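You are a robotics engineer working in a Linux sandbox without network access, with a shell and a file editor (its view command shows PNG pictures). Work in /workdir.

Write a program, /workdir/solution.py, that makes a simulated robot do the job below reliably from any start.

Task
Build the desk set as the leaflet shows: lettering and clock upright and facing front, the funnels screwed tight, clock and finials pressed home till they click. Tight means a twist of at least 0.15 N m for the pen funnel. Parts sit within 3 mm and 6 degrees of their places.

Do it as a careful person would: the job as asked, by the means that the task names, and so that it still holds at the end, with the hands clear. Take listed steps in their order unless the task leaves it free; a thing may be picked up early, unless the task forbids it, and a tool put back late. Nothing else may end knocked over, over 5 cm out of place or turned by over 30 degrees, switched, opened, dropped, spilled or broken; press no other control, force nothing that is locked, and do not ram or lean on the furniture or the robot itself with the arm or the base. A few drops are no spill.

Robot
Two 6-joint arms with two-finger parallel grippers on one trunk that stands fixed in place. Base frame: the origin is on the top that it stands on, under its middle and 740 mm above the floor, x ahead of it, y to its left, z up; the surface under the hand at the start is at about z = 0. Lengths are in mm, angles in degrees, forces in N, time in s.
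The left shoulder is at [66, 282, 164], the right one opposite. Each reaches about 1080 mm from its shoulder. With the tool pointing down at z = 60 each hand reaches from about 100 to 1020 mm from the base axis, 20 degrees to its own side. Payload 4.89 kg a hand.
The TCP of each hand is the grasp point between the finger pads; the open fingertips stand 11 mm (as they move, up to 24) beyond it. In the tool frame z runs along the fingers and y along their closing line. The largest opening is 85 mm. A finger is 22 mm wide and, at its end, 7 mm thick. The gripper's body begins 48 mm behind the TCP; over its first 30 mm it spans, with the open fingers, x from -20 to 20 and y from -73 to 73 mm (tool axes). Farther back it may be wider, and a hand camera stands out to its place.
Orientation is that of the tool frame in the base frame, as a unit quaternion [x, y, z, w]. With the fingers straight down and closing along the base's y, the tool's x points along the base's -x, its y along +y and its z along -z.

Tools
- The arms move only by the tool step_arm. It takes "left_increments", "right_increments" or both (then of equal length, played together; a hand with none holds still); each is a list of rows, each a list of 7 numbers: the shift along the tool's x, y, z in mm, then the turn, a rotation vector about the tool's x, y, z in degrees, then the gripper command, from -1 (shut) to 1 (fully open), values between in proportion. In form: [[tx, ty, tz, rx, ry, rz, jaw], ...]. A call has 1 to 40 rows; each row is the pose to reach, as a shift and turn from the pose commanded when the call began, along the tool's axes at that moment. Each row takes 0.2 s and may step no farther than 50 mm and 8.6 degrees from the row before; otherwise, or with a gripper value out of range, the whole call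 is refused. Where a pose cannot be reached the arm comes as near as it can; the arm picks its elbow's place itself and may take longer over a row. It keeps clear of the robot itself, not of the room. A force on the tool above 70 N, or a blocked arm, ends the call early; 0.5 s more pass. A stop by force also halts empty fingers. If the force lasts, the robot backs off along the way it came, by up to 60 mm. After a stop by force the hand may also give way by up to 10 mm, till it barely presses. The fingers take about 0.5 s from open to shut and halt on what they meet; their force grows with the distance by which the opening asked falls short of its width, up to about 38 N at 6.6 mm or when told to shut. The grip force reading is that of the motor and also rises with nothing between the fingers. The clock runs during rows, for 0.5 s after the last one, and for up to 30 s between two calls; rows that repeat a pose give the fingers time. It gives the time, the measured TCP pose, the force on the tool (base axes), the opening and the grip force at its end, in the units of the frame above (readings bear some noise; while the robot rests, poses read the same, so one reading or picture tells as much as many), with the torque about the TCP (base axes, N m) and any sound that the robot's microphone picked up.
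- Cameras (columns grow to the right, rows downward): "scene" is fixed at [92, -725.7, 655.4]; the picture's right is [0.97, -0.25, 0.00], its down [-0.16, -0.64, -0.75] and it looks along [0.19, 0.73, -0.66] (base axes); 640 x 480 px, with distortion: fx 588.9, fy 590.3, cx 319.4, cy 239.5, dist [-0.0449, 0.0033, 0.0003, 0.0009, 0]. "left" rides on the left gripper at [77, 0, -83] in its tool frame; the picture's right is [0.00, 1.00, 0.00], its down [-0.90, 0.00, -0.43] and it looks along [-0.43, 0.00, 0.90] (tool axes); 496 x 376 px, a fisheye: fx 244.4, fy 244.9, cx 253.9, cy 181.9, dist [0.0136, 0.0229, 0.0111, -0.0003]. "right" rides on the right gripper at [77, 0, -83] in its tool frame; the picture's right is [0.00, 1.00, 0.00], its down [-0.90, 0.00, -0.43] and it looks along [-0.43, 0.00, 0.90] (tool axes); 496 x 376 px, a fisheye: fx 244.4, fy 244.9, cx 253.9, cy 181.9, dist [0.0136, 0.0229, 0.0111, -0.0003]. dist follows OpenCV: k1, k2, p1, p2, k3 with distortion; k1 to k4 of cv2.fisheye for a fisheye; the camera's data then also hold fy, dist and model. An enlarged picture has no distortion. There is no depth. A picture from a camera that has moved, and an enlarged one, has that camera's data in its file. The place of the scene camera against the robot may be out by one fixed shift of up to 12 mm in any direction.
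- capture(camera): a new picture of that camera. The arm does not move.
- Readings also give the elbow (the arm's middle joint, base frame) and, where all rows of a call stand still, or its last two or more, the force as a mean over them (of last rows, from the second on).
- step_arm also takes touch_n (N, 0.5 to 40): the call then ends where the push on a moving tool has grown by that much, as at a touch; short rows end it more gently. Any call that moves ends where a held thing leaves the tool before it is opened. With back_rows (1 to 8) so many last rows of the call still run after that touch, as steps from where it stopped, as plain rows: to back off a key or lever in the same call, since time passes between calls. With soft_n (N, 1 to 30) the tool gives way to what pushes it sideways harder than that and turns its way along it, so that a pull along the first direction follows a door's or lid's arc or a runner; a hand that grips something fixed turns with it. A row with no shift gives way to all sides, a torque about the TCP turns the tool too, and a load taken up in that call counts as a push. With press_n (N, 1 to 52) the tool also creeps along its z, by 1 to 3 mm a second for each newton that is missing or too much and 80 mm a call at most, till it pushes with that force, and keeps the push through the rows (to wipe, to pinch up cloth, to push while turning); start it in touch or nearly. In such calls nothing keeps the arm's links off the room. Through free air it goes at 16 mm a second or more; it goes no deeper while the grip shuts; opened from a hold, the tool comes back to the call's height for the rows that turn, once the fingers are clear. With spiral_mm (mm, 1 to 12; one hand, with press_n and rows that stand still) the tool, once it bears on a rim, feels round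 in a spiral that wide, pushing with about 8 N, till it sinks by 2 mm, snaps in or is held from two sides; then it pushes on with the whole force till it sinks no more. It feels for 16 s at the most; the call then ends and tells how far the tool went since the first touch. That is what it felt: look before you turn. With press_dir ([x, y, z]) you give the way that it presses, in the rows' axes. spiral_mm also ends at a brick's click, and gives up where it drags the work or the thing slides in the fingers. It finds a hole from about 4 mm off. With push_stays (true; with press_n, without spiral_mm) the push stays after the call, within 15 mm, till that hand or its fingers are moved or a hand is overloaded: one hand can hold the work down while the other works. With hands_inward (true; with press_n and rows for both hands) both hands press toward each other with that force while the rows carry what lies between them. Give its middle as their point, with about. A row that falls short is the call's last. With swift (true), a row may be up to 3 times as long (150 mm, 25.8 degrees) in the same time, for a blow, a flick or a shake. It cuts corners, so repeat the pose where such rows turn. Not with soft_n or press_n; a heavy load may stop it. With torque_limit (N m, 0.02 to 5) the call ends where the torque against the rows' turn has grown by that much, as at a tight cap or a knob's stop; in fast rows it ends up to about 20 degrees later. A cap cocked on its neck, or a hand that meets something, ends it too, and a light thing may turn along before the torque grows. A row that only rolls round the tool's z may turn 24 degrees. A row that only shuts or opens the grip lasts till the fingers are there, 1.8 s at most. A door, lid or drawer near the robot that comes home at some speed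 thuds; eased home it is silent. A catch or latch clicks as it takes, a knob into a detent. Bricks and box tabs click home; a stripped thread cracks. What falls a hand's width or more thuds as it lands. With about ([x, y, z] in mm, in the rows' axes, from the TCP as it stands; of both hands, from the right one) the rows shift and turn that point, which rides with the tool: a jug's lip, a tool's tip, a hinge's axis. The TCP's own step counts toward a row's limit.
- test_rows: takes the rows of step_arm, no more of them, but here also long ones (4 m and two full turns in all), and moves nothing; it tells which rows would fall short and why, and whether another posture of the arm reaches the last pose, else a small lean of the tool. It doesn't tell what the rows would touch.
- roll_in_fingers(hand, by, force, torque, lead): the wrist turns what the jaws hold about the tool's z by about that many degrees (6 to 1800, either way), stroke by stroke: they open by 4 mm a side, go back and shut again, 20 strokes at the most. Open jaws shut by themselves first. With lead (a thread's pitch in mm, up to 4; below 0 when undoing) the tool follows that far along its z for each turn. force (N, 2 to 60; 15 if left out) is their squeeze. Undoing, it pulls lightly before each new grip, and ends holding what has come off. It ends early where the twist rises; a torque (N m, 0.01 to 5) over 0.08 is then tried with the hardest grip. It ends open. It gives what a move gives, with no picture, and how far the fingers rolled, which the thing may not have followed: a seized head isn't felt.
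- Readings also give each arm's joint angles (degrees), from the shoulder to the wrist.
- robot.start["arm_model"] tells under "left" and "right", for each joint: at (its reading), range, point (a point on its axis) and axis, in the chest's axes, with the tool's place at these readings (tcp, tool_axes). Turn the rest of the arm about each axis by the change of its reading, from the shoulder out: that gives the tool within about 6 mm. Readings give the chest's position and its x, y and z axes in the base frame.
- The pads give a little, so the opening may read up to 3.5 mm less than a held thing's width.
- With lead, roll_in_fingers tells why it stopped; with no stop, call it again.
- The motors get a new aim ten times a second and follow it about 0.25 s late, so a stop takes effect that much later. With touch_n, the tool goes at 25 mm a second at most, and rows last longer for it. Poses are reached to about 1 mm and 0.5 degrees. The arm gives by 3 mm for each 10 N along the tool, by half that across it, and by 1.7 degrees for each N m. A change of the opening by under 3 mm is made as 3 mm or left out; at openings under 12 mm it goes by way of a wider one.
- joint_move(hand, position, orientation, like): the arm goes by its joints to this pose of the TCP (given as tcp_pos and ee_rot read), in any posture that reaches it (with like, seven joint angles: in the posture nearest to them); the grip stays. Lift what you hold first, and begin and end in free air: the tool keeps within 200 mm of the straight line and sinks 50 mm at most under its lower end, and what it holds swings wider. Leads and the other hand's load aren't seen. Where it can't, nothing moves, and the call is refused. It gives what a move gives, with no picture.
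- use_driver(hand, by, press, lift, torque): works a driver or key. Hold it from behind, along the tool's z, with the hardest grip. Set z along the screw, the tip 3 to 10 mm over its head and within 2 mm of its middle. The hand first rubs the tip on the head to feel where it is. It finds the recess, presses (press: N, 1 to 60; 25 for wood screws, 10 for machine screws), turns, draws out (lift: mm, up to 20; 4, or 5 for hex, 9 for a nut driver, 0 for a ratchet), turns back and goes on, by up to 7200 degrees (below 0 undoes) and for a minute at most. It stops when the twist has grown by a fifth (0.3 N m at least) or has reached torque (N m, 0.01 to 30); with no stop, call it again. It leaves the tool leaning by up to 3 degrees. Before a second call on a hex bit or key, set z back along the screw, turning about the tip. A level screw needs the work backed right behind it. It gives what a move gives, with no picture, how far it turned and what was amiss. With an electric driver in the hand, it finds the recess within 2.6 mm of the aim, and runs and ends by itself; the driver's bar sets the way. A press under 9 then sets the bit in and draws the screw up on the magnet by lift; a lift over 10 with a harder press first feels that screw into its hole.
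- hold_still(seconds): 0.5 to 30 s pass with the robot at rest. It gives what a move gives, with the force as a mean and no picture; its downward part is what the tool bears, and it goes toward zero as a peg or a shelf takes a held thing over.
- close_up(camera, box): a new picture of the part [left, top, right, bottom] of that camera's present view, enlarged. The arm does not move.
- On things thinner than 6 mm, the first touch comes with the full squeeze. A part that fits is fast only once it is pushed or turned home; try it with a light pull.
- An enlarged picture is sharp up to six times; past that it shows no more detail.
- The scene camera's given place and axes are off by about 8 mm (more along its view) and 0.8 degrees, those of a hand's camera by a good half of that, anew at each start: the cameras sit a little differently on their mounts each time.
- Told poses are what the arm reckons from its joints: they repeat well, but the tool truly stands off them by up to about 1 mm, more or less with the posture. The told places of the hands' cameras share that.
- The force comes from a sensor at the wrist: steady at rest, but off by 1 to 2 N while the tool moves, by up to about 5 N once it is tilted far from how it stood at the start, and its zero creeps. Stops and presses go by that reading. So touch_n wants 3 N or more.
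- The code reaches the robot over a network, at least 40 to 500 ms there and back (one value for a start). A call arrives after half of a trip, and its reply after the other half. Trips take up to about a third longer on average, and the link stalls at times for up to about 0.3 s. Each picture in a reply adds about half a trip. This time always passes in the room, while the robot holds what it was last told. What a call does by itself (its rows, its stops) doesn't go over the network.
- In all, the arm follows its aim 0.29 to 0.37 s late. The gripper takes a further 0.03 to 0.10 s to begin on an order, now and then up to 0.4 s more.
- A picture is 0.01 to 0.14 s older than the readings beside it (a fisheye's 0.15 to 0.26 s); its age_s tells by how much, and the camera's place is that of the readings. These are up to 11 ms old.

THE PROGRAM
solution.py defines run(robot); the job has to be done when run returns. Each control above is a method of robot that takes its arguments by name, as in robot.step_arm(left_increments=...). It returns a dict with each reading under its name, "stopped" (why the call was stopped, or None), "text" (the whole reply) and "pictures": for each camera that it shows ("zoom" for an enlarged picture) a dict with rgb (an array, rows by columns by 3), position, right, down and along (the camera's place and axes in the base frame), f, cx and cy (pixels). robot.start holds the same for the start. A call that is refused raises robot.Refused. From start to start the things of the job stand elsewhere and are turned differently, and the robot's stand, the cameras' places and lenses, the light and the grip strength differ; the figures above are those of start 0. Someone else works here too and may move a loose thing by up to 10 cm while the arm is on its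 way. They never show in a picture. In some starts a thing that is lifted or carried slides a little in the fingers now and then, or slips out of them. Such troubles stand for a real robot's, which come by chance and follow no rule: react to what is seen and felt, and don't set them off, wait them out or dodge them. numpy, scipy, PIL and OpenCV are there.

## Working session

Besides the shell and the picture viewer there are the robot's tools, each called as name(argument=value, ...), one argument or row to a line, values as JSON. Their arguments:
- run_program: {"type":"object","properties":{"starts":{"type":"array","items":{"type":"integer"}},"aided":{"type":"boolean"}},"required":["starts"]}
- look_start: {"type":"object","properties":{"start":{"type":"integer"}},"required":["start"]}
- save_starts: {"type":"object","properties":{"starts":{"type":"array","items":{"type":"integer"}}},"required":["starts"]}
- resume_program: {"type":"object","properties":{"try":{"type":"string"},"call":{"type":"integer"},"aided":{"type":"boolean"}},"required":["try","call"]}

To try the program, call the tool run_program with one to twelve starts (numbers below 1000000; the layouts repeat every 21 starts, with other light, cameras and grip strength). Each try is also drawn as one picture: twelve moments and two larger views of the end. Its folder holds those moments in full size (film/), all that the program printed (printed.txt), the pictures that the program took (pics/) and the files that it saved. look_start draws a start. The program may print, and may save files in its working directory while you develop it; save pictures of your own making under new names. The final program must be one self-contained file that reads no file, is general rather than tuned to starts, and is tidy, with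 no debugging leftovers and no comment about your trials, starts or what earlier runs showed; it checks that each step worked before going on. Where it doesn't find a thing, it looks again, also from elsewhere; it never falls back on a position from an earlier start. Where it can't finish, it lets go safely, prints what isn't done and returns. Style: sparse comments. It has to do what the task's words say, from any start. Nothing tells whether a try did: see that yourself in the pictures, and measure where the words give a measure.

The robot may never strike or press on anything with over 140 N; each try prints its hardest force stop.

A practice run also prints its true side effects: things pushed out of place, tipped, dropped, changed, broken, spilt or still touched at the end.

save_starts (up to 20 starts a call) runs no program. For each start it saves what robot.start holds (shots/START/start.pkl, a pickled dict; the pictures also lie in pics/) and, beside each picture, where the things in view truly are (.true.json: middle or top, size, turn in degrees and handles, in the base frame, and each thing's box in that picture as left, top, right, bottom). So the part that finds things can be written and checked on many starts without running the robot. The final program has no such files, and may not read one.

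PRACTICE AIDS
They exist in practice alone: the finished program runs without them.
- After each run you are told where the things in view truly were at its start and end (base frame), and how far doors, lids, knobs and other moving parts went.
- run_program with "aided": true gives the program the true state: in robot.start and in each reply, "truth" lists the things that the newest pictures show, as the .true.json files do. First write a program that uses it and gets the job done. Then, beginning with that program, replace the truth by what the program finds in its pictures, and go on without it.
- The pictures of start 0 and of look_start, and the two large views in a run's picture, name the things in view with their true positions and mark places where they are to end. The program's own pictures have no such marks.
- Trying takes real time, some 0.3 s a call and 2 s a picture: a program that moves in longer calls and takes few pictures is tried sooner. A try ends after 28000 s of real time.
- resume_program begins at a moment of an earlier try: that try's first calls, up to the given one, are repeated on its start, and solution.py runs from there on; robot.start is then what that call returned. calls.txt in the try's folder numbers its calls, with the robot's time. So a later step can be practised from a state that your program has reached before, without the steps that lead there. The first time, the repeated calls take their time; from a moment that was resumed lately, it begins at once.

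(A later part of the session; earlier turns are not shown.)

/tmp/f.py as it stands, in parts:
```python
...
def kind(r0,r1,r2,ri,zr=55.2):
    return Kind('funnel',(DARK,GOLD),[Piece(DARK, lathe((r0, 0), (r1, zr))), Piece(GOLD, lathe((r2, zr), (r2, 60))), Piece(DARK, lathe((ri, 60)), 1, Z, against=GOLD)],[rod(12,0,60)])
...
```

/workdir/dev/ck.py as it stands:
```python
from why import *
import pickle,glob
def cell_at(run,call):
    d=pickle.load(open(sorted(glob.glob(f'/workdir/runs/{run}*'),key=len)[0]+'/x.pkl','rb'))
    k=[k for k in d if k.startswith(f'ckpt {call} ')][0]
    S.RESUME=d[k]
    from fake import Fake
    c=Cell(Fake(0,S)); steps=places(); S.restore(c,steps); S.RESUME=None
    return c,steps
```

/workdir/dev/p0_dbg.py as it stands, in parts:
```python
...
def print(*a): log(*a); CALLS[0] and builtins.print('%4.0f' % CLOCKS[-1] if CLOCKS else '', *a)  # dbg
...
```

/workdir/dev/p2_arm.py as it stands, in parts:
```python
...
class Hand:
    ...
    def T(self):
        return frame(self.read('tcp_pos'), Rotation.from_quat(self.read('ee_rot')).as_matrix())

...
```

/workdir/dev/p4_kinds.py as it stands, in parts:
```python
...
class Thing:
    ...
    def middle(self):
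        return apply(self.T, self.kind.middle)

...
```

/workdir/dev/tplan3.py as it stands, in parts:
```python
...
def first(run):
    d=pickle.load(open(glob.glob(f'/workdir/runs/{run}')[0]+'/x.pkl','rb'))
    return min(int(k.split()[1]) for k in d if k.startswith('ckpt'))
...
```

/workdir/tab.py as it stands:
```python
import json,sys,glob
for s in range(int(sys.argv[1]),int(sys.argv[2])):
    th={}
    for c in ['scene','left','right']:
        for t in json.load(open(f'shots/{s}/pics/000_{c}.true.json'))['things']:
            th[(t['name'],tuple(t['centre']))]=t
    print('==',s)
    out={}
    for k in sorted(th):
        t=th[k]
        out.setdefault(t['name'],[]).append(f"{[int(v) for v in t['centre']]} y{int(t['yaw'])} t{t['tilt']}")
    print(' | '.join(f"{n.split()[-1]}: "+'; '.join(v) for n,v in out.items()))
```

```bash
cd /workdir && ls && wc -l dev/p*.py solution.py
```

```text
dev
pics
py
runs
shots
solution.py
start0
tab.py
    55 dev/p0_dbg.py
    96 dev/p1_core.py
   229 dev/p2_arm.py
   102 dev/p3_view.py
   240 dev/p4_kinds.py
   222 dev/p4_sight.py
   233 dev/p4_tfind.py
   188 dev/p5_space.py
   287 dev/p6_plan.py
   808 dev/p7_work.py
     5 dev/p8_dbg.py
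  2465 solution.py
  4930 total
```

```bash
cd /workdir && cat dev/tplan3.py && cat dev/build.sh && cat dev/brief.sh && ls runs | tail -20
```

```text
from ck import *
def first(run):
    d=pickle.load(open(glob.glob(f'/workdir/runs/{run}')[0]+'/x.pkl','rb'))
    return min(int(k.split()[1]) for k in d if k.startswith('ckpt'))
def chain(c,t,pl):
    s=''
    for k in range(5):
        c.daring=0; m=plan(c,t,pl)[1]
        while not m and c.daring<18: c.daring+=6; m=plan(c,t,pl)[1]
        if m is None: return s+'FAIL'
        s+=m.hand.name[0].upper()+'%d'%round(angle_between(-m.grip.tool[:3,2],Z))+('n' if m.spare<16 else '')+'!'*(c.daring//6)
        c.daring=0
        if m.rest is None: return s
        t.T=m.rest; t.sunk=-50; t.seat=None; s+='>'
        if 0.2<t.T[2,2]<0.6: t.T=upright(t.T[:3,3]*[1,1,0])
    return s+'LOOP'
def prepare(c):
    for t in c.things:
        if not t.kind.fixture and t.sunk<0: S.settle(t,c.things)
def simulate(c,steps,n):
    o=[]; t0=time.time(); prepare(c)
    for pl in steps:
        loose=c.loose(pl.kind)
        if not loose: o.append(pl.kind.name+' absent'); t=Thing(pl.kind,np.eye(4)); c.things.append(t)
        else:
            t=min(loose,key=lambda t:plan(c,t,pl)[0]) if len(loose)>1 else loose[0]
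            o.append(pl.kind.name[-4:]+':'+chain(c,t,pl))
        t.T=pl.goal(c.base); t.fitted=True; pl.thing=t
    print(n,'%.0fs'%(time.time()-t0),' '.join(o))
if __name__=='__main__':
    for r in sys.argv[1:]: simulate(*cell_at(r+'/../'+r,first(r)),r)
#!/bin/bash
# -f: final build without the debugging lines
cd /workdir/dev
if [ "$1" = "-f" ]; then cat p[1-9]_*.py | grep -v '# dbg$' > ../solution.py; else cat p[0-9]_*.py "$@" > ../solution.py; fi
python3 -c "import ast;ast.parse(open('/workdir/solution.py').read())"
#!/bin/bash
grep -E "Trying|Not done|is built|Traceback|Error| cost |roll |not taken|missing \['|could not|heard|dip " /workdir/runs/$1/log.txt -h | cut -c1-${2:-150} | uniq
033_start12
034_start13
034_start15
034_start16
034_start17
035_start15
036_start15
037_start15
038_start13
038_start15
038_start16
038_start24
039_start12
039_start15
039_start37
039_start6
039_start7
039_start9
040_start7
041_start7
```

```bash
cd /workdir && time ./py dev/tplan3.py 039_start7 039_start12 039_start37 039_start15 039_start9 2>&1 | tail -20
```

```text
 039_start7 16s case:R45>R0 lock:R50 llar:R0 llar:R0 sign:R0 nial:L0 nial:L55>L0 ette:L0 ette:L42>R0 nnel:R0 nnel:L0 pen:L0 pen:L0
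 039_start12 25s case:R45>L0 lock:R50 llar:R0 llar:R0 sign:R0 nial:L0 nial:L90>L45>L0 ette:L0 ette:L0 nnel:L0 nnel:FAIL pen:L0 pen:L0
 039_start37 21s case:L70>R0 lock:L63 llar:R0 llar:R0 sign:R0 nial:R0 nial:L90>L45>R0 ette:R0 ette:L0 nnel:R0 nnel:L45>R0 pen:L0 pen:L0
 039_start15 16s case:L45>L0 lock:L57 llar:R0 llar:R0 sign:R0 nial:L0 nial:L0 ette:L0 ette:R0 nnel:R0 nnel:R45>R0 pen:L0 pen:L0
 039_start9 20s case:R45>R0 lock:R50 llar:R0 llar:R0 sign:R0 nial:L0 nial:L0 ette:R0 ette:R0 nnel:R0 nnel:L45>R0 pen:L0 pen:L0
real	1m39.565s
user	1m32.852s
sys	0m5.654s
```

```bash
cd /workdir && cat dev/p7_work.py
```

```text
# ---------------------------------------------------------------- looking round

SURVEY = [((440, 260, 340), 0), ((330, 40, 340), 0), ((190, 150, 340), 10)]
WIDER_SURVEY = [((480, 440, 380), 0), ((470, 60, 380), -10), ((300, 300, 360), 15), ((210, 40, 380), 25)]
TILES = [(20, 15, 220, 215), (153, 15, 353, 215), (285, 15, 485, 215)]
FINE = (3, 2, 1.2, 0.8, 0.6)


def extent(thing, margin, T=None):
    return apply(thing.T if T is None else T, cuboid(thing.kind.low - margin, thing.kind.high + margin))


def tour(cell, stops):
    views = []
    for hand, side in zip(cell.hands, (1, -1)):
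        taken = []
        for (x, y, z), tilt in stops:
            try:
                cell.travel(hand, shift(x, side * y, z) @ turn(Y, tilt) @ DOWN, None if hand.held else OPEN)
            except Trouble:
                continue
            taken += [snap(hand, box=box) for box in TILES]
        if hand.white is None and taken:
            hand.white = table_colour(taken)
        views += taken
        for v in taken: keep(v, 'survey')  # dbg
    return views


def vantage(cell, hand, point, tool, aside, rise=60):
    """Takes the hand, turned as near to this tool pose as it can be, to see the point from so far aside of straight on."""
    options = np.array(list(itertools.product((0, 35, 80, 130), (0, 25, -25, 55, -55, 90, -90, 135, -135, 180), (0, 20, -20))))
    poses = np.array([frame(point) @ turn(Z, yaw) @ frame(R=tool[:3, :3]) @ turn(Y, lean) @ shift(aside - 77, 0, -rise - more)
                      for more, yaw, lean in options])
    width, load = (hand.held.width, hand.held.beads()) if hand.held else (OPEN, None)
    slack = cell.space(hand).slack(poses, width, load)
    eyes = carried(poses, np.r_[hand.lens[:3, 3], 0][None])
    sight = block_gap(cell.body(66), eyes + np.linspace(0, 0.9, 8)[:, None] * (np.r_[point, 0] - eyes))
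    order = np.argsort(np.abs(options) @ (1, 1, 6) + 6 * np.maximum(0, 14 - slack) + 15 * np.maximum(0, 22 - sight))
    for pose in poses[order][slack[order] > 6][:3]:
        try:
            return cell.travel(hand, pose, None if hand.held else OPEN)
        except Trouble:
            continue
    raise Trouble(f'the {hand.name} hand finds no place to look from')


def calibrate_lenses(cell):
    middle, area = apply(cell.base.T, (0, 0, TOP)), plate(0, 2, TOP, 64, 50)
    for hand in cell.hands:
        facing = np.degrees(np.arctan2(*(middle - hand.arm.foot * hand.arm.mirror)[1::-1]))
        views, space = [], cell.space(hand)
        shots = [(-130, 0, 0), (-45, 0, 60), (45, 0, -60), (130, 0, 0), (0, 20, 0), (0, -15, 0),
                 (-85, 0, 0), (85, 0, 0), (0, 0, 0), (-40, -20, 0), (40, -20, 0), (180, 0, 0), (180, 20, 0)]
        for k, (yaw, tilt, side) in enumerate(shots):
            R = turn(Z, facing + yaw) @ turn(Y, tilt) @ DOWN
            ray = apply(R, (-0.15, side / 250, 1))
            pose = moved(R, middle + ray * 260 / ray[2] - apply(R, LENS[:3, 3]))
            if len(views) < 6 and space.slack(pose, OPEN) > 0:
                try:
                    cell.travel(hand, pose, OPEN)
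                except Trouble:
                    continue
                views.append(snap(hand, apply(cell.base.T, area)))
        cell.base.T = calibrate(hand, cell.base, views)
        hand.calibrated = True
        log('lens', hand.name, len(views), untwist(inv(LENS) @ hand.lens), cell.base.T[:3, 3], yaw_of(cell.base.T))  # dbg


def move_base(cell, T):
    for thing in cell.things:
        if thing.seat is cell.base:
            thing.T = T @ inv(cell.base.T) @ thing.T
    cell.base.T = T


def survey(cell, steps):
    """Finds the base, the stands and every part that is neither fitted nor held."""
    views = []
    for stops in SURVEY, WIDER_SURVEY:
        views += tour(cell, stops)
        T = find_base(views, cell.base)
        if T is None:
            continue
        cell.base = cell.base or Thing(BASE, T)
        move_base(cell, T)
        if not all(hand.calibrated for hand in cell.hands):
            cell.things = [cell.base]
            calibrate_lenses(cell)
        if stops is SURVEY:
            inspect(cell, steps)
        held = [hand.held.thing for hand in cell.hands if hand.held]
        seated = [t for t in cell.things if t.seat is cell.base and t.sunk > 0 and t not in cell.mirages]
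        things = [cell.base, *held, *seated]
        wanted = without([place.kind for place in steps], things)
        for thing in find_stands(views, cell.things):
            if thing.kind.fixture or thing.kind in wanted and doubts(thing, cell.mirages) < 2:
                things.append(thing)
                wanted = without(wanted, [thing])
        leaflet = find_leaflet(views, cell.base) or next((t for t in cell.things if t.kind is LEAFLET), None)
        things += [leaflet] if leaflet else []
        parts = find_parts(wanted, views, things, cell.mirages)
        cell.things, cell.fixed = things + parts, [] if leaflet else UNSEEN[1:]
        orient_board(cell.things)
        log('found', [(t.kind.name, *t.middle.round().astype(int).tolist()) for t in cell.things if not t.fitted], 'missing', [k.name for k in without(wanted, parts)])  # dbg
        if leaflet and not without(wanted, parts):
            return
    if not cell.base:
        raise Lost('the base is nowhere to be seen')


def without(kinds, things):
    """The kinds, less one for each of the things."""
    return list((Counter(kinds) - Counter(thing.kind for thing in things)).elements())


def leeway(thing, settled):
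    if thing.sunk > thing.T[2, 3]:
        lean = 3 if thing.kind is PEN else 0.7
        return 2, 2, 0.4, lean, lean, 2
    return (2, 2, 0.4, 0.2, 0.2, 4) if settled else (3, 3, 2, 6, 6, 10)


def identify(thing, views, things):
    """Turns a part of symmetrical outline so that its marks match the views; returns whether that is certain."""
    kind = thing.kind
    if kind is CLOCK:
        def red(T):
            return max(sampled(v.mask(RED), v, T, [[(0, 13, 17), (-1, 15.5, 17), (1, 15.5, 17)]]).mean() for v in views)

        thing.T = max((thing.T @ turn(Z, a) for a in range(0, 360, 3)), key=red)
        return red(thing.T) > 120
    if len(kind.twins) < 2:
        return True
    poses = [fit(Thing(kind, thing.T, thing.sunk), [v], (1, 1, 0.1, 0.1, 0.1, 1), things, FINE)[0] for v in views]
    scores = [sum(mark_seen(kind, T @ twin, v) for T, v in zip(poses, views)) for twin in kind.twins]
    scores[0] += 1.2 * thing.oriented
    log('  marks', np.round(scores, 2))  # dbg
    thing.T = thing.T @ kind.twins[int(np.argmax(scores))]
    second, best = sorted(scores)[-2:]
    return best - second > 1.0


def examine(cell, hand, thing, tool):
    """Looks closely at a loose part and corrects its pose; returns the views."""
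    kind, others = thing.kind, [t for t in cell.things if t is not thing]
    top = np.r_[thing.middle[:2], extent(thing, 0)[:, 2].max()]
    yaw = yaw_of(thing.T) + 90 if kind is SIGN else np.degrees(np.arctan2(-tool[0, 1], tool[1, 1]))
    views = []

    def look(turned, aside):
        vantage(cell, hand, top, turn(Z, yaw + turned) @ DOWN, aside)
        views.append(snap(hand, extent(thing, 12)))
        keep(views[-1], f'{kind.name}', [thing])  # dbg

    def worth(guess):
        guess.T, share = fit(guess, views, np.array(leeway(guess, False)) * (2, 2, 1, 1, 1, 1), others, (7, 5) + FINE)
        level = thing.sunk < 0 or abs(guess.T[2, 3] - thing.T[2, 3]) < 2.5
        return level * share * (1 if kind is SIGN else min(1, 0.3 + agreement(guess, views))), guess

    look(0, 0)
    look(0, 77)
    guesses = [worth(Thing(kind, thing.T, thing.sunk))]
    if thing.sunk < 0 and (guesses[0][0] < 0.7 or kind is not CASE and abs(thing.T[2, 2]) < 0.95):
        found = sorted(candidates(kind, views, others), key=lambda c: -c[0])[:3]
        guesses += [worth(guess) for _, guess in found if np.linalg.norm(guess.middle - thing.middle) < 25]
    score, guess = max(guesses, key=lambda g: g[0])
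    log('  examined', kind.name, hand.name, [round(g[0], 2) for g in guesses], guess.middle - thing.middle)  # dbg
    if score < 0.4:
        cell.mirages.append(thing)
        raise Lost(f'the {kind.name} is not where it was')
    thing.T, thing.oriented = guess.T, thing.oriented and guess is guesses[0][1]
    for turned in (180, 90, 270, None):
        thing.oriented = identify(thing, views, others)
        if thing.oriented or turned is None or kind in (PILLAR, CASE, CLOCK) and thing.T[2, 2] < 0.5:
            break
        look(turned, 100)
    thing.settled = thing.sunk < 0 and settle(thing, others)
    thing.T, share = fit(thing, views, leeway(thing, thing.settled), others, FINE)
    log('  at', thing.middle, 'axis', thing.T[:3, 2], 'yaw %.1f' % yaw_of(thing.T), 'share %.2f' % share, thing.settled)  # dbg
    return views


# ---------------------------------------------------------------- taking and putting

CLICK, PITCH, TIGHT = 'snap', 1.0, 0.25
HOME, ASKEW, GONE, UNCLEAR = range(4)


def feel(hand, goal, touch=6.0, pace=2.0, fast=0.0):
    """Goes straight to the goal, the first mm of it faster, and stops at a touch; returns how much of the way is left."""
    way = goal[:3, 3] - hand.T[:3, 3]
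    fast = np.clip(fast, 0, np.linalg.norm(way) - pace)
    middle = moved(goal, unit(way) * fast - way)
    why = hand.play((line(hand.T, middle, 5.0, 2) if fast > 0 else []) + line(middle, goal, pace, 2), touch_n=touch)
    left = (goal[:3, 3] - hand.T[:3, 3]) @ unit(way)
    log('  feel', why, 'left %.2f' % left, 'off', untwist(inv(goal) @ hand.T), 'F', hand.read('force'), hand.sounds)  # dbg
    return left


def let_go(hand, width, back=RETREAT):
    if hand.held:
        thing = hand.held.thing
        thing.T, thing.holder, hand.held = hand.T @ hand.held.pose, None, None
    hand.jaws(min(width, OPEN))
    hand.move(hand.T @ shift(z=-back), step=15)


def between_fingers(kind, grip):
    """How far the part reaches into the gripper, from the fingertips."""
    points = apply(inv(grip.tool), kind.points)
    return tip(grip.width) - min(points[np.abs(points[:, 0]) < 30, 2], default=0)


def take(cell, move, thing, views):
    hand, grip, kind = move.hand, move.grip, thing.kind
    inside = between_fingers(kind, grip)
    back = max(inside + 15, 40)
    cell.tried.append((hand, grip))
    cell.travel(hand, thing.T @ grip.tool @ shift(z=-back), grip.width + move.spare, [thing.T @ grip.tool])
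    views = views + [snap(hand, extent(thing, 6))]
    keep(views[-1], f'{kind.name} pre', [thing])  # dbg
    if fit(thing, views[-1:], leeway(thing, thing.settled), cell.things, FINE)[1] < (0.2 if kind is SIGN else 0.35):
        raise Lost(f'the {kind.name} has moved')
    before = thing.T  # dbg
    thing.T, share = fit(thing, views, leeway(thing, thing.settled), cell.things, FINE)
    log('  pre-grasp', untwist(inv(before) @ thing.T), 'share %.2f' % share)  # dbg
    goal, lift = thing.T @ grip.tool, way_out(thing)
    cramped = cell.space(hand, [thing]).slack(shifted(goal[None], np.outer((0.5, 1), lift)), grip.width).min() < 2
    outs = [lift] if thing.seat else [lift, 3 * Z - np.linalg.norm(lift) * goal[:3, 2]][int(cramped):]
    out = next((out for out in outs if hand.reaches(goal, moved(goal, out))), None)
    if out is None:
        raise Trouble(f'the {hand.name} arm can\'t take the {kind.name} that way')
    hand.move(goal @ shift(z=-inside - 4), step=15)
    if feel(hand, goal, fast=inside - 2) > 1.5:
        hand.move(goal @ shift(z=-back), step=15)
        raise Trouble(f'a finger met something at the {kind.name}')
    width = hand.jaws(0)
    log('  width', width, hand.read('grasp_force'), 'F', hand.read('force'))  # dbg
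    pose = squared(inv(hand.T) @ thing.T, grip)
    closed = max(grip.width - 4.5, EMPTY) < width < grip.width + 2.5
    if not closed or hand.move(moved(hand.T, out), step=5, touch_n=9) or hand.width < EMPTY:
        log('  not taken', hand.reply['stopped'], hand.width)  # dbg
        let_go(hand, grip.width + move.spare, back)
        raise Trouble(f'the {kind.name} did not come with the fingers')
    hand.held, thing.holder = Load(thing, pose, grip.width, grip.point), hand
    thing.sunk, thing.seat = -50.0, None


def squared(pose, grip):
    """The part's pose in the hand once the pads have centred it and turned it parallel to them."""
    error = untwist(pose @ grip.tool)
    return twist(error * [1, 0, 1, 0, 1, 0]) @ inv(grip.tool)


def check_load(hand, view):
    """Corrects the pose of the held part. Only if that fits clearly better is it taken to have slid down or swung."""
    load, kind = hand.held, hand.held.thing.kind
    thing, across, before = load.thing, view.tool[:3, 1], view.tool @ load.pose
    pads = frame(apply(before, load.point))
    downs = [unit(v - across * (v @ across)) for v in (-Z, view.tool[:3, :3] @ load.down)]

    def found(handicap, spread, down=view.tool[:3, 2], slide=0, swing=0, reaches=FINE):
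        thing.T = moved(pads @ turn(across, swing) @ inv(pads) @ before, slide * down)
        axes = np.c_[np.cross(across, down), across, down]
        if kind is SIGN:
            spread = np.multiply(spread, (2, 1.5, 0.01, 0.01, 1, 0.01))
        thing.T, share = fit(thing, [view], spread, (), reaches, axes)
        if kind is CLOCK and identify(thing, [view], ()):
            thing.T, share = fit(thing, [view], (0.2, 0.2, 0.2, 0.2, 0.2, 8), (), FINE, thing.T[:3, :3])
        way = axes.T @ (apply(thing.T, load.point) - pads[:3, 3]) / spread[:3]
        return share - handicap - 0.005 * (way[0] ** 2 + (way[2] ** 2 if way[2] < 0 or not slide else 0)), thing.T

    fits = [found(0, (0.4, 0.2, 0.3, 0.1, 0.1, 0.1))]
    for down in downs[:1 + (angle_between(*downs) > 15)]:
        starts = [(0, a) for a in (0, 8, -8, 16, -16)] if kind is SIGN else [(2, 0), (1, 6), (1, -6), (6, 0), (11, 0), (17, 0), (24, 0)]
        fits += [found(0.1, (0.4 + slide / 8, 0.2, 3, 0.5, 3, 0.5), down, slide, swing) for slide, swing in starts]
    if max(share for share, _ in fits) < 0.55 and kind is not SIGN:
        swings = 0, 20, -20, 45, -45, 90, -90, 125, -125
        fits += [found(0.15 + abs(a) / 1000, (3, 0.6, 9, 1.5, 9, 1.5), downs[0], 0, a, WIDE + FINE) for a in swings]
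    share, T = max(fits, key=lambda f: f[0])
    log('  load', np.r_[view.tool[:3, :3].T @ (apply(T, load.point) - pads[:3, 3]), rotvec(inv(view.tool) @ T @ inv(load.pose))], 'shares', np.array([fits[0][0], max(f[0] for f in fits[1:]), len(fits)]), hand.width)  # dbg
    load.unsure = share < 0.25
    thing.T = before if load.unsure else T
    load.pose = inv(view.tool) @ thing.T
    if load.unsure or np.linalg.norm(apply(T, kind.points) - apply(before, kind.points), axis=1).max() > 5:
        raise Trouble(f'the {kind.name} slid in the fingers')


def lay_down(cell, move, thing):
    hand, pose = move.hand, move.rest @ move.lean
    goal = pose @ inv(hand.held.pose)
    cell.travel(hand, moved(goal, STANDOFF * Z), None, [goal])
    view = snap(hand, np.vstack([extent(thing, 8, hand.T @ hand.held.pose), extent(thing, 0, pose)]))
< truncated lines 297-475 >
...lead=np.sign(by) * PITCH, **options))
        log('  roll', why, untwist(inv(goal) @ hand.T), hand.width)  # dbg
        return why or ''

    why = next(filter(None, (roll(1800, torque=TIGHT) for _ in range(4))), '')
    if 'twist' not in why or short_of(hand, goal, way) > 3:
        any(roll(-1800) or hand.width < grasp + 2 for _ in range(3))
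        hand.jaws(0)
        raise Trouble('the funnel did not come tight on its seat')


def gauge_sign(cell, hand, place):
    """Seen edge-on, the sign doesn't show how far it hangs out of the fingers, so it is set down on a pillar's pin."""
    load, level = hand.held, place.goal(cell.base)[:3, :3]
    under_pads = apply(inv(load.pose), (0, 0, 0)) * X
    goals = [frame(apply(host.thing.T, PILLAR.high * Z), level) @ frame(-under_pads) @ inv(load.pose) for host in place.hosts]
    goal = max(goals, key=lambda goal: cell.space(hand, as_it_is=True).slack(goal, 2))
    if hand.move(moved(goal, 13 * Z), step=15):
        raise Trouble('the hand does not get over the pillar')
    hang = feel(hand, moved(goal, -16 * Z), 3.5, 0.8) - 16
    hand.move(moved(hand.T, 12 * Z))
    if hang < -15:
        raise Trouble('the sign does not meet the pin')
    ray = max(apply(load.pose, [(42.5, 0, 17), (-42.5, 0, 17)]), key=lambda end: end[0]) - hand.lens[:3, 3]
    load.pose = moved(load.pose, ray * (hang + 0.5) / ray[2])
    log('  gauge', hang)  # dbg


def slot_sign(cell, hand, place, views):
    """The slots have no lead-in, so the corner under the camera goes in first, then the other, each lined up by eye."""
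    load, sign = hand.held, hand.held.thing
    near = int(np.sign(load.pose[0, 0]))
    area = np.vstack([extent(host.thing, 2) for host in place.hosts])

    def mouths(end):
        middle = place.goal(cell.base) @ shift(z=place.depth)
        return middle @ shift(apply(inv(middle) @ place.hosts[end > 0].thing.T, (5, 0, 52))[0] - end * 41)

    def aim(end, lean, reach, height, aside=0.0):
        near_corner = shift(near * reach, aside * (end == near), height) @ turn(Z, end * aside / 1.48 * (end != near))
        return mouths(end) @ near_corner @ turn(Y, near * lean) @ shift(-near * 42.5) @ inv(load.pose)

    def corner(end):
        return apply(inv(mouths(end)) @ hand.T @ load.pose, (end * 42.5, 0, 0))

    def line_up(end, pose, aside):
        for _ in range(3):
            goal = aim(end, *pose, aside)
            hand.play([moved(goal, 3 * Z), moved(goal, 1.5 * Z), goal])
            view = snap(hand, np.vstack([area, extent(sign, 3, hand.T @ load.pose)]))
            if end == near:
                check_load(hand, view)
            refit_seat(cell, place, views + [view])
            keep(view, 'sign corner', cell.things)  # dbg
            log('  corner', end, aside, corner(end))  # dbg
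            if abs(corner(end)[1] - aside) < 0.25 and corner(end)[2] < 4:
                break

    def dips(end):
        depth, hinge = corner(end)[2] + 3.5, hand.T @ load.pose @ shift(near * 42.5)
        goal = moved(hand.T, -depth * Z) if end == near else hinge @ turn(Y, -near * depth / 1.48) @ inv(hinge) @ hand.T
        why = hand.play(line(hand.T, goal, 0.5, 0.3), touch_n=3)
        log('  dip', why and why[:18], corner(end), hand.read('force'), hand.read('wrist_torque'))  # dbg
        return not why or corner(end)[2] < -1.8

    gauge_sign(cell, hand, place)
    hand.move(aim(near, 9.5, 41, 14), step=15)
    for end, pose in (near, (9.5, 41, 2)), (-near, (5, 42.9, -5.4)):
        for aside in 0, 0.55, -0.55, 0, 1.1, -1.1, 1.6, -1.6:
            line_up(end, pose, aside)
            if dips(end):
                break
        else:
            raise Trouble('the sign does not find its slots')
        if end == near:
            hand.move(aim(end, 9.5, 41.3, -5.4))
    goal = aim(-near, 0, 42.8, -place.depth)
    hand.move(moved(goal, (place.depth - 11) * Z), step=2, touch_n=4)
    all(hand.play(line(hand.T, goal, 2.0), soft_n=1, touch_n=5) and short_of(hand, goal, -Z) > 3 for _ in range(3))
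    log('  down', untwist(inv(goal) @ hand.T), hand.read('force'))  # dbg
    if short_of(hand, goal, -Z) > 12:
        raise Trouble('the sign does not go down')


def judge(cell, place, view):
    """What the view tells of the part in its place; where it shows the part, the part's pose is set."""
    thing, goal = place.thing, place.goal(cell.base)
    if thing.kind is SIGN and abs(unit(view.camera[:3, 3] - thing.middle) @ goal[:3, 1]) < 0.25:
        return UNCLEAR
    before, thing.T = thing.T, goal
    keep(view, f'{thing.kind.name} done', cell.things)  # dbg
    T, share = fit(thing, [view], (0.5, 0.5, 1.5, 1.5, 1.5, 2), cell.things, FINE)
    pivot = frame(thing.pivot)
    for lean in (0, 8, -8) if thing.kind in (CASE, CASED_CLOCK) else (0,):
        thing.T = goal @ pivot @ turn(X, lean) @ inv(pivot)
        far, far_share = fit(thing, [view], (1, 1, 5, 4, 4, 2), cell.things, WIDE[2:] + FINE)
        if far_share > max(share + 0.15, 0.55):
            T, share = far, far_share
    thing.T, off = goal, untwist(inv(goal @ pivot) @ T @ pivot)
    colour = cover(view, thing, goal, backdrop(view, thing, cell.things))
    log('  verify', thing.kind.name, off, 'share %.2f' % share, 'cover', colour and round(colour, 2))  # dbg
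    if share < 0.4:
        thing.T = before
        return GONE if colour is not None and colour < 0.2 else UNCLEAR
    thing.T = T
    degrees = {PEN: 8, CASED_CLOCK: 2.6}.get(thing.kind, 5)
    return HOME if np.linalg.norm(off[:3]) < 2.8 and np.linalg.norm(off[3:]) < degrees else ASKEW


def verify(cell, hand, place, view=None, free=True):
    """Looks at the part in its place, from more sides if need be; two looks must speak against it.

    A part that is gone is forgotten. One that sits askew counts as loose again if it is free to be lifted.
    """
    thing, looks = place.thing, [judge(cell, place, view)] if view else []
    for turned in 90, 20, 160:
        if HOME in looks:
            break
        try:
            vantage(cell, hand, thing.middle, cell.base.T @ turn(Z, turned) @ DOWN, 110, 70)
        except Trouble:
            continue
        view = snap(hand, extent(thing, 30))
        refit_base(cell, [view])
        looks.append(judge(cell, place, view))
    against = [look for look in looks if look in (ASKEW, GONE)]
    verdict = HOME if HOME in looks else min(against) if len(against) > 1 else UNCLEAR
    thing.fitted = verdict != GONE and not (verdict == ASKEW and free)
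    if not thing.fitted:
        place.thing = None
    elif verdict == ASKEW:
        print(f'The {thing.kind.name} looks askew, but can no longer be moved.')
    if verdict == GONE:
        cell.things.remove(thing)
    elif thing.fitted and verdict != HOME:
        thing.T = place.goal(cell.base)
    return verdict


def onlooker(cell):
    return min(cell.hands, key=lambda hand: (bool(hand.held), hand.arm.mirror[1] * cell.base.T[1, 3]))


def inspect(cell, steps):
    """Looks over the parts that were fitted; returns whether they all still are."""
    hand, fitted = onlooker(cell), [place for place in steps if place.thing]
    if fitted:
        vantage(cell, hand, apply(cell.base.T, (0, 0, 50)), cell.base.T @ turn(Z, 90) @ DOWN, 90, 190)
        view = snap(hand, np.vstack([extent(place.thing, 15) for place in fitted]))
        refit_base(cell, [view])
    for place in fitted:
        if all(host.thing for host in place.hosts):
            verify(cell, hand, place, view, free=place.kind in (CASE, CASED_CLOCK, PEN))
        else:
            cell.things.remove(place.thing)
            place.thing = None
    return all(place.thing for place in fitted)


def find_seated(cell, place):
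    """A part that is nowhere else to be seen may have slid into its place. If it has yet to be made fast, it stays loose."""
    thing = place.thing = Thing(place.kind, place.goal(cell.base), place.sunk, cell.base)
    cell.things.append(thing)
    if verify(cell, onlooker(cell), place, free=place.kind is not CLOCK) in (GONE, UNCLEAR):
        place.thing, cell.things = None, [t for t in cell.things if t is not thing]
        raise Lost(f'no {place.kind.name} is to be seen')
    if place.kind in (FINIAL, FUNNEL):
        place.thing, thing.fitted = None, False


def unite(cell, steps):
    """Once the clock has clicked in, it and its case are one part."""
    case, clock = steps[0], steps.pop(1)
    cell.things.remove(clock.thing)
    case.kind = case.thing.kind = CASED_CLOCK
    verify(cell, onlooker(cell), case)


def fit_part(cell, move, thing, place):
    hand, kind = move.hand, thing.kind
    goal, way, views = bring(cell, move, thing, place)
    hand.sounds = ''
    try:
        if kind is SIGN:
            slot_sign(cell, hand, place, views)
        elif kind is CLOCK:
            press_clock(cell, hand, place, goal, way)
        else:
            {FINIAL: press_finial, FUNNEL: screw_funnel}.get(kind, slide_in)(hand, place, goal, way)
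    except Trouble:
        if CLICK not in hand.sounds or kind not in (CLOCK, FINIAL):
            if hand.move(moved(hand.T, -way * (place.standoff - short_of(hand, goal, way))), step=5, touch_n=9):
                let_go(hand, move.grip.width + kind.release)
                raise Lost(f'the {kind.name} is stuck')
            raise
    let_go(hand, move.grip.width + kind.release, max(RETREAT, between_fingers(kind, move.grip) * (kind is PEN) + 8))
    thing.sunk, thing.seat, thing.fitted, place.thing = place.sunk, cell.base, True, thing
    verdict = verify(cell, hand, place, snap(hand, extent(thing, 10)), free=kind not in (CLOCK, FINIAL, FUNNEL))
    if not thing.fitted:
        raise (Lost if verdict == GONE else Trouble)(f'the {kind.name} is not in its place')
    for hand in cell.hands:
        hand.refused.clear()


# ---------------------------------------------------------------- the job

CARRIES, TROUBLES = 80, 25
TROUBLES = 8  # dbg


def choose(cell, place):
    """Picks the handiest loose part for the place and looks at it; returns it, the move and the views."""
    (_, move), thing = min(((plan(cell, t, place), t) for t in cell.loose(place.kind)), key=lambda p: p[0][0])
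    views = []
    for _ in range(2):
        hand = move.hand if move else cell.hands[int(thing.middle[1] < 0)]
        if views and views[0].hand is hand:
            break
        views = examine(cell, hand, thing, thing.T @ move.grip.tool if move else DOWN)
        cost, move = plan(cell, thing, place, prefer=hand)
    while not move and cell.daring < 18:
        cell.daring += 6
        cost, move = plan(cell, thing, place)
    if not move:
        cell.daring = 0
        raise Lost(f'there is no way to take the {thing.kind.name}')
    log(place.kind.name, move.hand.name, 'cost %.0f' % cost, 'tilt %.0f' % angle_between(-move.grip.tool[:3, 2], Z), 'to', 'place' if move.rest is None else move.rest[:3, 3])  # dbg
    return thing, move, views


def put_aside(cell, hand):
    """Lowers whatever the hand holds to a bare spot on the table and lets go."""
    thing = hand.held.thing
    for spot in free_spots(cell, thing):
        R = frame(R=hand.T[:3, :3])
        low = moved(R, spot - Z * min(apply(R @ hand.held.pose, thing.kind.points)[:, 2].min(), -30))
        try:
            cell.travel(hand, moved(low, 50 * Z))
        except Trouble:
            continue
        hand.move(moved(low, -30 * Z), step=4, touch_n=4)
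        let_go(hand, hand.width + 16, 50)
        break


def carry(cell, place):
    """One carry of a part, to its place or to where it can be taken better."""
    hand = next((hand for hand in cell.hands if hand.held), None)
    if hand:
        thing = hand.held.thing
        thing.T = hand.T @ hand.held.pose
        move = None if hand.held.unsure or thing.kind is not place.kind else plan(cell, thing, place)[1]
        if not move:
            put_aside(cell, hand)
            raise Lost(f'the {thing.kind.name} had to be put down')
    else:
        thing, move, views = choose(cell, place)
        take(cell, move, thing, views)
    mark(cell, STEPS, 'held ' + thing.kind.name)  # dbg
    if STOP == thing.kind.name: raise SystemExit  # dbg
    if move.rest is None:
        move.hand.held.attempts += 1
        fit_part(cell, move, thing, place)
        cell.tried.clear()
    else:
        lay_down(cell, move, thing)
        del cell.tried[len(cell.tried) - (hand is None):]
    cell.daring = 0


def dropped(cell):
    """Forgets loads that are gone; returns whether there was one."""
    gone = False
    for hand in cell.hands:
        load, hand.held = hand.held, None
        if load and hand.jaws(0) < EMPTY:
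            load.thing.holder, gone = None, True
        else:
            hand.held = load
    return gone


def build(cell, steps):
    """Works through the steps, looking round afresh whenever something is amiss; returns whether all is done."""
    unsure, troubles = True, 0
    if RESUME: unsure = False  # dbg
    for _ in range(CARRIES):
        try:
            if unsure:
                survey(cell, steps)
                if make_room(cell):
                    continue
            unsure = False
            if steps[1].kind is CLOCK and steps[1].thing:
                unite(cell, steps)
                unsure = not steps[0].thing
                continue
            place = next((place for place in steps if not place.thing), None)
            if SKIP: place = next((place for place in steps if not place.thing and place.kind.name not in SKIP), None) or exit()  # dbg
            if not place:
                if inspect(cell, steps):
                    return True
                raise Lost('a part is no longer in its place')
            mark(cell, steps, place.kind.name)  # dbg
            (carry if cell.loose(place.kind) else find_seated)(cell, place)
        except Trouble as trouble:
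            print(f'Trying again: {trouble}.')
            troubles += 1
            unsure = dropped(cell) or unsure or isinstance(trouble, Lost)
            if troubles > TROUBLES:
                break
    return False


def run(robot):
    robot = Counted(robot)  # dbg
    cell, steps = Cell(robot), places()
    globals()["STEPS"] = steps  # dbg
    if RESUME: more = restore(cell, steps)  # dbg
    if RESUME and 'experiment' in globals(): return experiment(cell, steps, more)  # dbg
    for hand in cell.hands:
        if RESUME: break  # dbg
        hand.move(moved(hand.T, Z * max(0, 340 - hand.T[2, 3])))
    done = build(cell, steps)
    for hand in cell.hands:
        try:
            if hand.held:
                put_aside(cell, hand)
            if hand.T[2, 3] < 260:
                any(cell.drive(hand, hand.arm.pose(q)) for q in PARKS)
        except Trouble as trouble:
            print(f'The {hand.name} hand could not withdraw: {trouble}.')
    left = [place.kind.name for place in steps if not place.thing] or ['the last check']
    print('The desk set is built.' if done else f'Not done: {", ".join(left)}.')
```

```bash
cd /workdir && cat dev/why.py dev/ck.py; cat > /tmp/t1.py <<'E'
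from tplan3 import *
r='039_start12'
c,steps=cell_at(r+'/../'+r,first(r))
for t in c.things: print(t.kind.name, t.middle.round(), t.T[:3,2].round(2), t.sunk)
E
./py /tmp/t1.py; python3 tab.py 12 13
```

```text
from tplan2 import *
def why(c,h,T,w,skip):
    q=h.arm.joints(T)
    if np.isnan(q[0]):
        keep=S.JOINT_RANGE.copy(); S.JOINT_RANGE[:]=[[-999,999]]*6; q=h.arm.joints(T); S.JOINT_RANGE[:]=keep
        return 'range '+' '.join(f'q{i+1}={q[i]:.0f}' for i in range(6) if not keep[i,0]<=q[i]<=keep[i,1])
    L=h.arm.links(q); G={'fing':(carried(T,finger_beads(w)),.4),'palm':(carried(T,PALM),6),'link':(L[15:],6)}
    o=[(block_gap(b,s)-m,g+'/'+n) for n,b in [('table',[TABLE])]+[(t.kind.name[:6],t.blocks()) for t in c.things if t not in skip] for g,(s,m) in G.items()]
    grip=np.vstack([G['palm'][0],G['fing'][0][G['fing'][0][:,3]>5]])
    o+=[(block_gap(TRUNK,grip)-TRUNK_GAP,'grip/trunk'),(block_gap(TRUNK,L[6:])-TRUNK_GAP,'link/trunk'),(gap_between(np.vstack([grip,L[WRIST]]),L[UPPER])-BODY_GAP,'/upper'),(gap_between(grip,L[FORE])-BODY_GAP,'/fore')]
    o+=[(max(gap_between(np.vstack([grip,L[6:]]),x) for x in c.space(h).others)-ARM_GAP,'/otherarm')]
    return ' '.join(f'{n}{g:.1f}' for g,n in sorted(o)[:2] if g<0) or 'ok'
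def whytake(c,t,grips,spare=9):
    print('==',t.kind.name,t.middle.round(1),'axis',t.T[:3,2].round(2))
    for g in grips:
        T=t.T@g.tool
        if T[2,2]<-.3: print('  tilt %.0f cam%s'%(angle_between(-T[:3,2],Z),'up' if T[2,0]>0 else 'dn'),*['| '+why(c,h,T,g.width+spare,[t]) for h in c.hands])
from why import *
import pickle,glob
def cell_at(run,call):
    d=pickle.load(open(sorted(glob.glob(f'/workdir/runs/{run}*'),key=len)[0]+'/x.pkl','rb'))
    k=[k for k in d if k.startswith(f'ckpt {call} ')][0]
    S.RESUME=d[k]
    from fake import Fake
    c=Cell(Fake(0,S)); steps=places(); S.restore(c,steps); S.RESUME=None
    return c,steps
 base [291. -61.  20.] [-0. -0.  1.] -50.0
 rack [172. 181.  18.] [0. 0. 1.] -50.0
 sign [172. 181.  41.] [0. 0. 1.] 36.0
 pillar [109. 230.  51.] [0. 0. 1.] 36.0
 pillar [ 93. 177.  51.] [-0. -0.  1.] 36.0
 pen [251. 183.  81.] [-0.   -0.01  1.  ] 36.0
 pen [237. 131.  81.] [ 0.03 -0.01  1.  ] 36.0
 board [ 263. -283.    6.] [0. 0. 1.] -50.0
 neighbour's work [ 272. -520.   18.] [0. 0. 1.] -50.0
 neighbour's work [276. 648.  18.] [0. 0. 1.] -50.0
 leaflet [478. -90.  42.] [0. 0. 1.] -50.0
 clock case [  87. -158.   10.] [-1.   -0.09 -0.  ] -50.0
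 rosette [ 132. -290.    4.] [0.   0.01 1.  ] -50.0
 finial [ 186. -296.   19.] [-0.25 -0.97 -0.08] -50.0
 finial [ 195. -257.   24.] [-0.02  0.03  1.  ] -50.0
 rosette [ 258. -237.   16.] [ 0.   -0.01  1.  ] -50.0
 clock [ 371. -395.    9.] [-0.01  0.02  1.  ] -50.0
 funnel [ 335. -313.   41.] [ 0.   -0.02  1.  ] -50.0
 funnel [ 338. -241.   15.] [-0.83 -0.55 -0.  ] -50.0
== 12
finial: [185, -296, 19] y-23 t93; [194, -257, 25] y-90 t0 | rosette: [132, -289, 5] y156 t0; [257, -237, 17] y10 t0 | case: [87, -158, 11] y-85 t0 | insert: [370, -395, 9] y66 t0 | pen: [237, 132, 81] y-107 t2; [251, 184, 81] y-107 t2 | leaflet: [531, 44, 133] y-82 t0 | rack: [172, 182, 18] y-107 t0 | sign: [172, 182, 41] y-107 t0 | base: [290, -62, 20] y95 t0 | funnel: [334, -313, 42] y-90 t0; [335, -236, 23] y-51 t88 | pillar: [92, 177, 51] y163 t0; [108, 231, 51] y-107 t0
```

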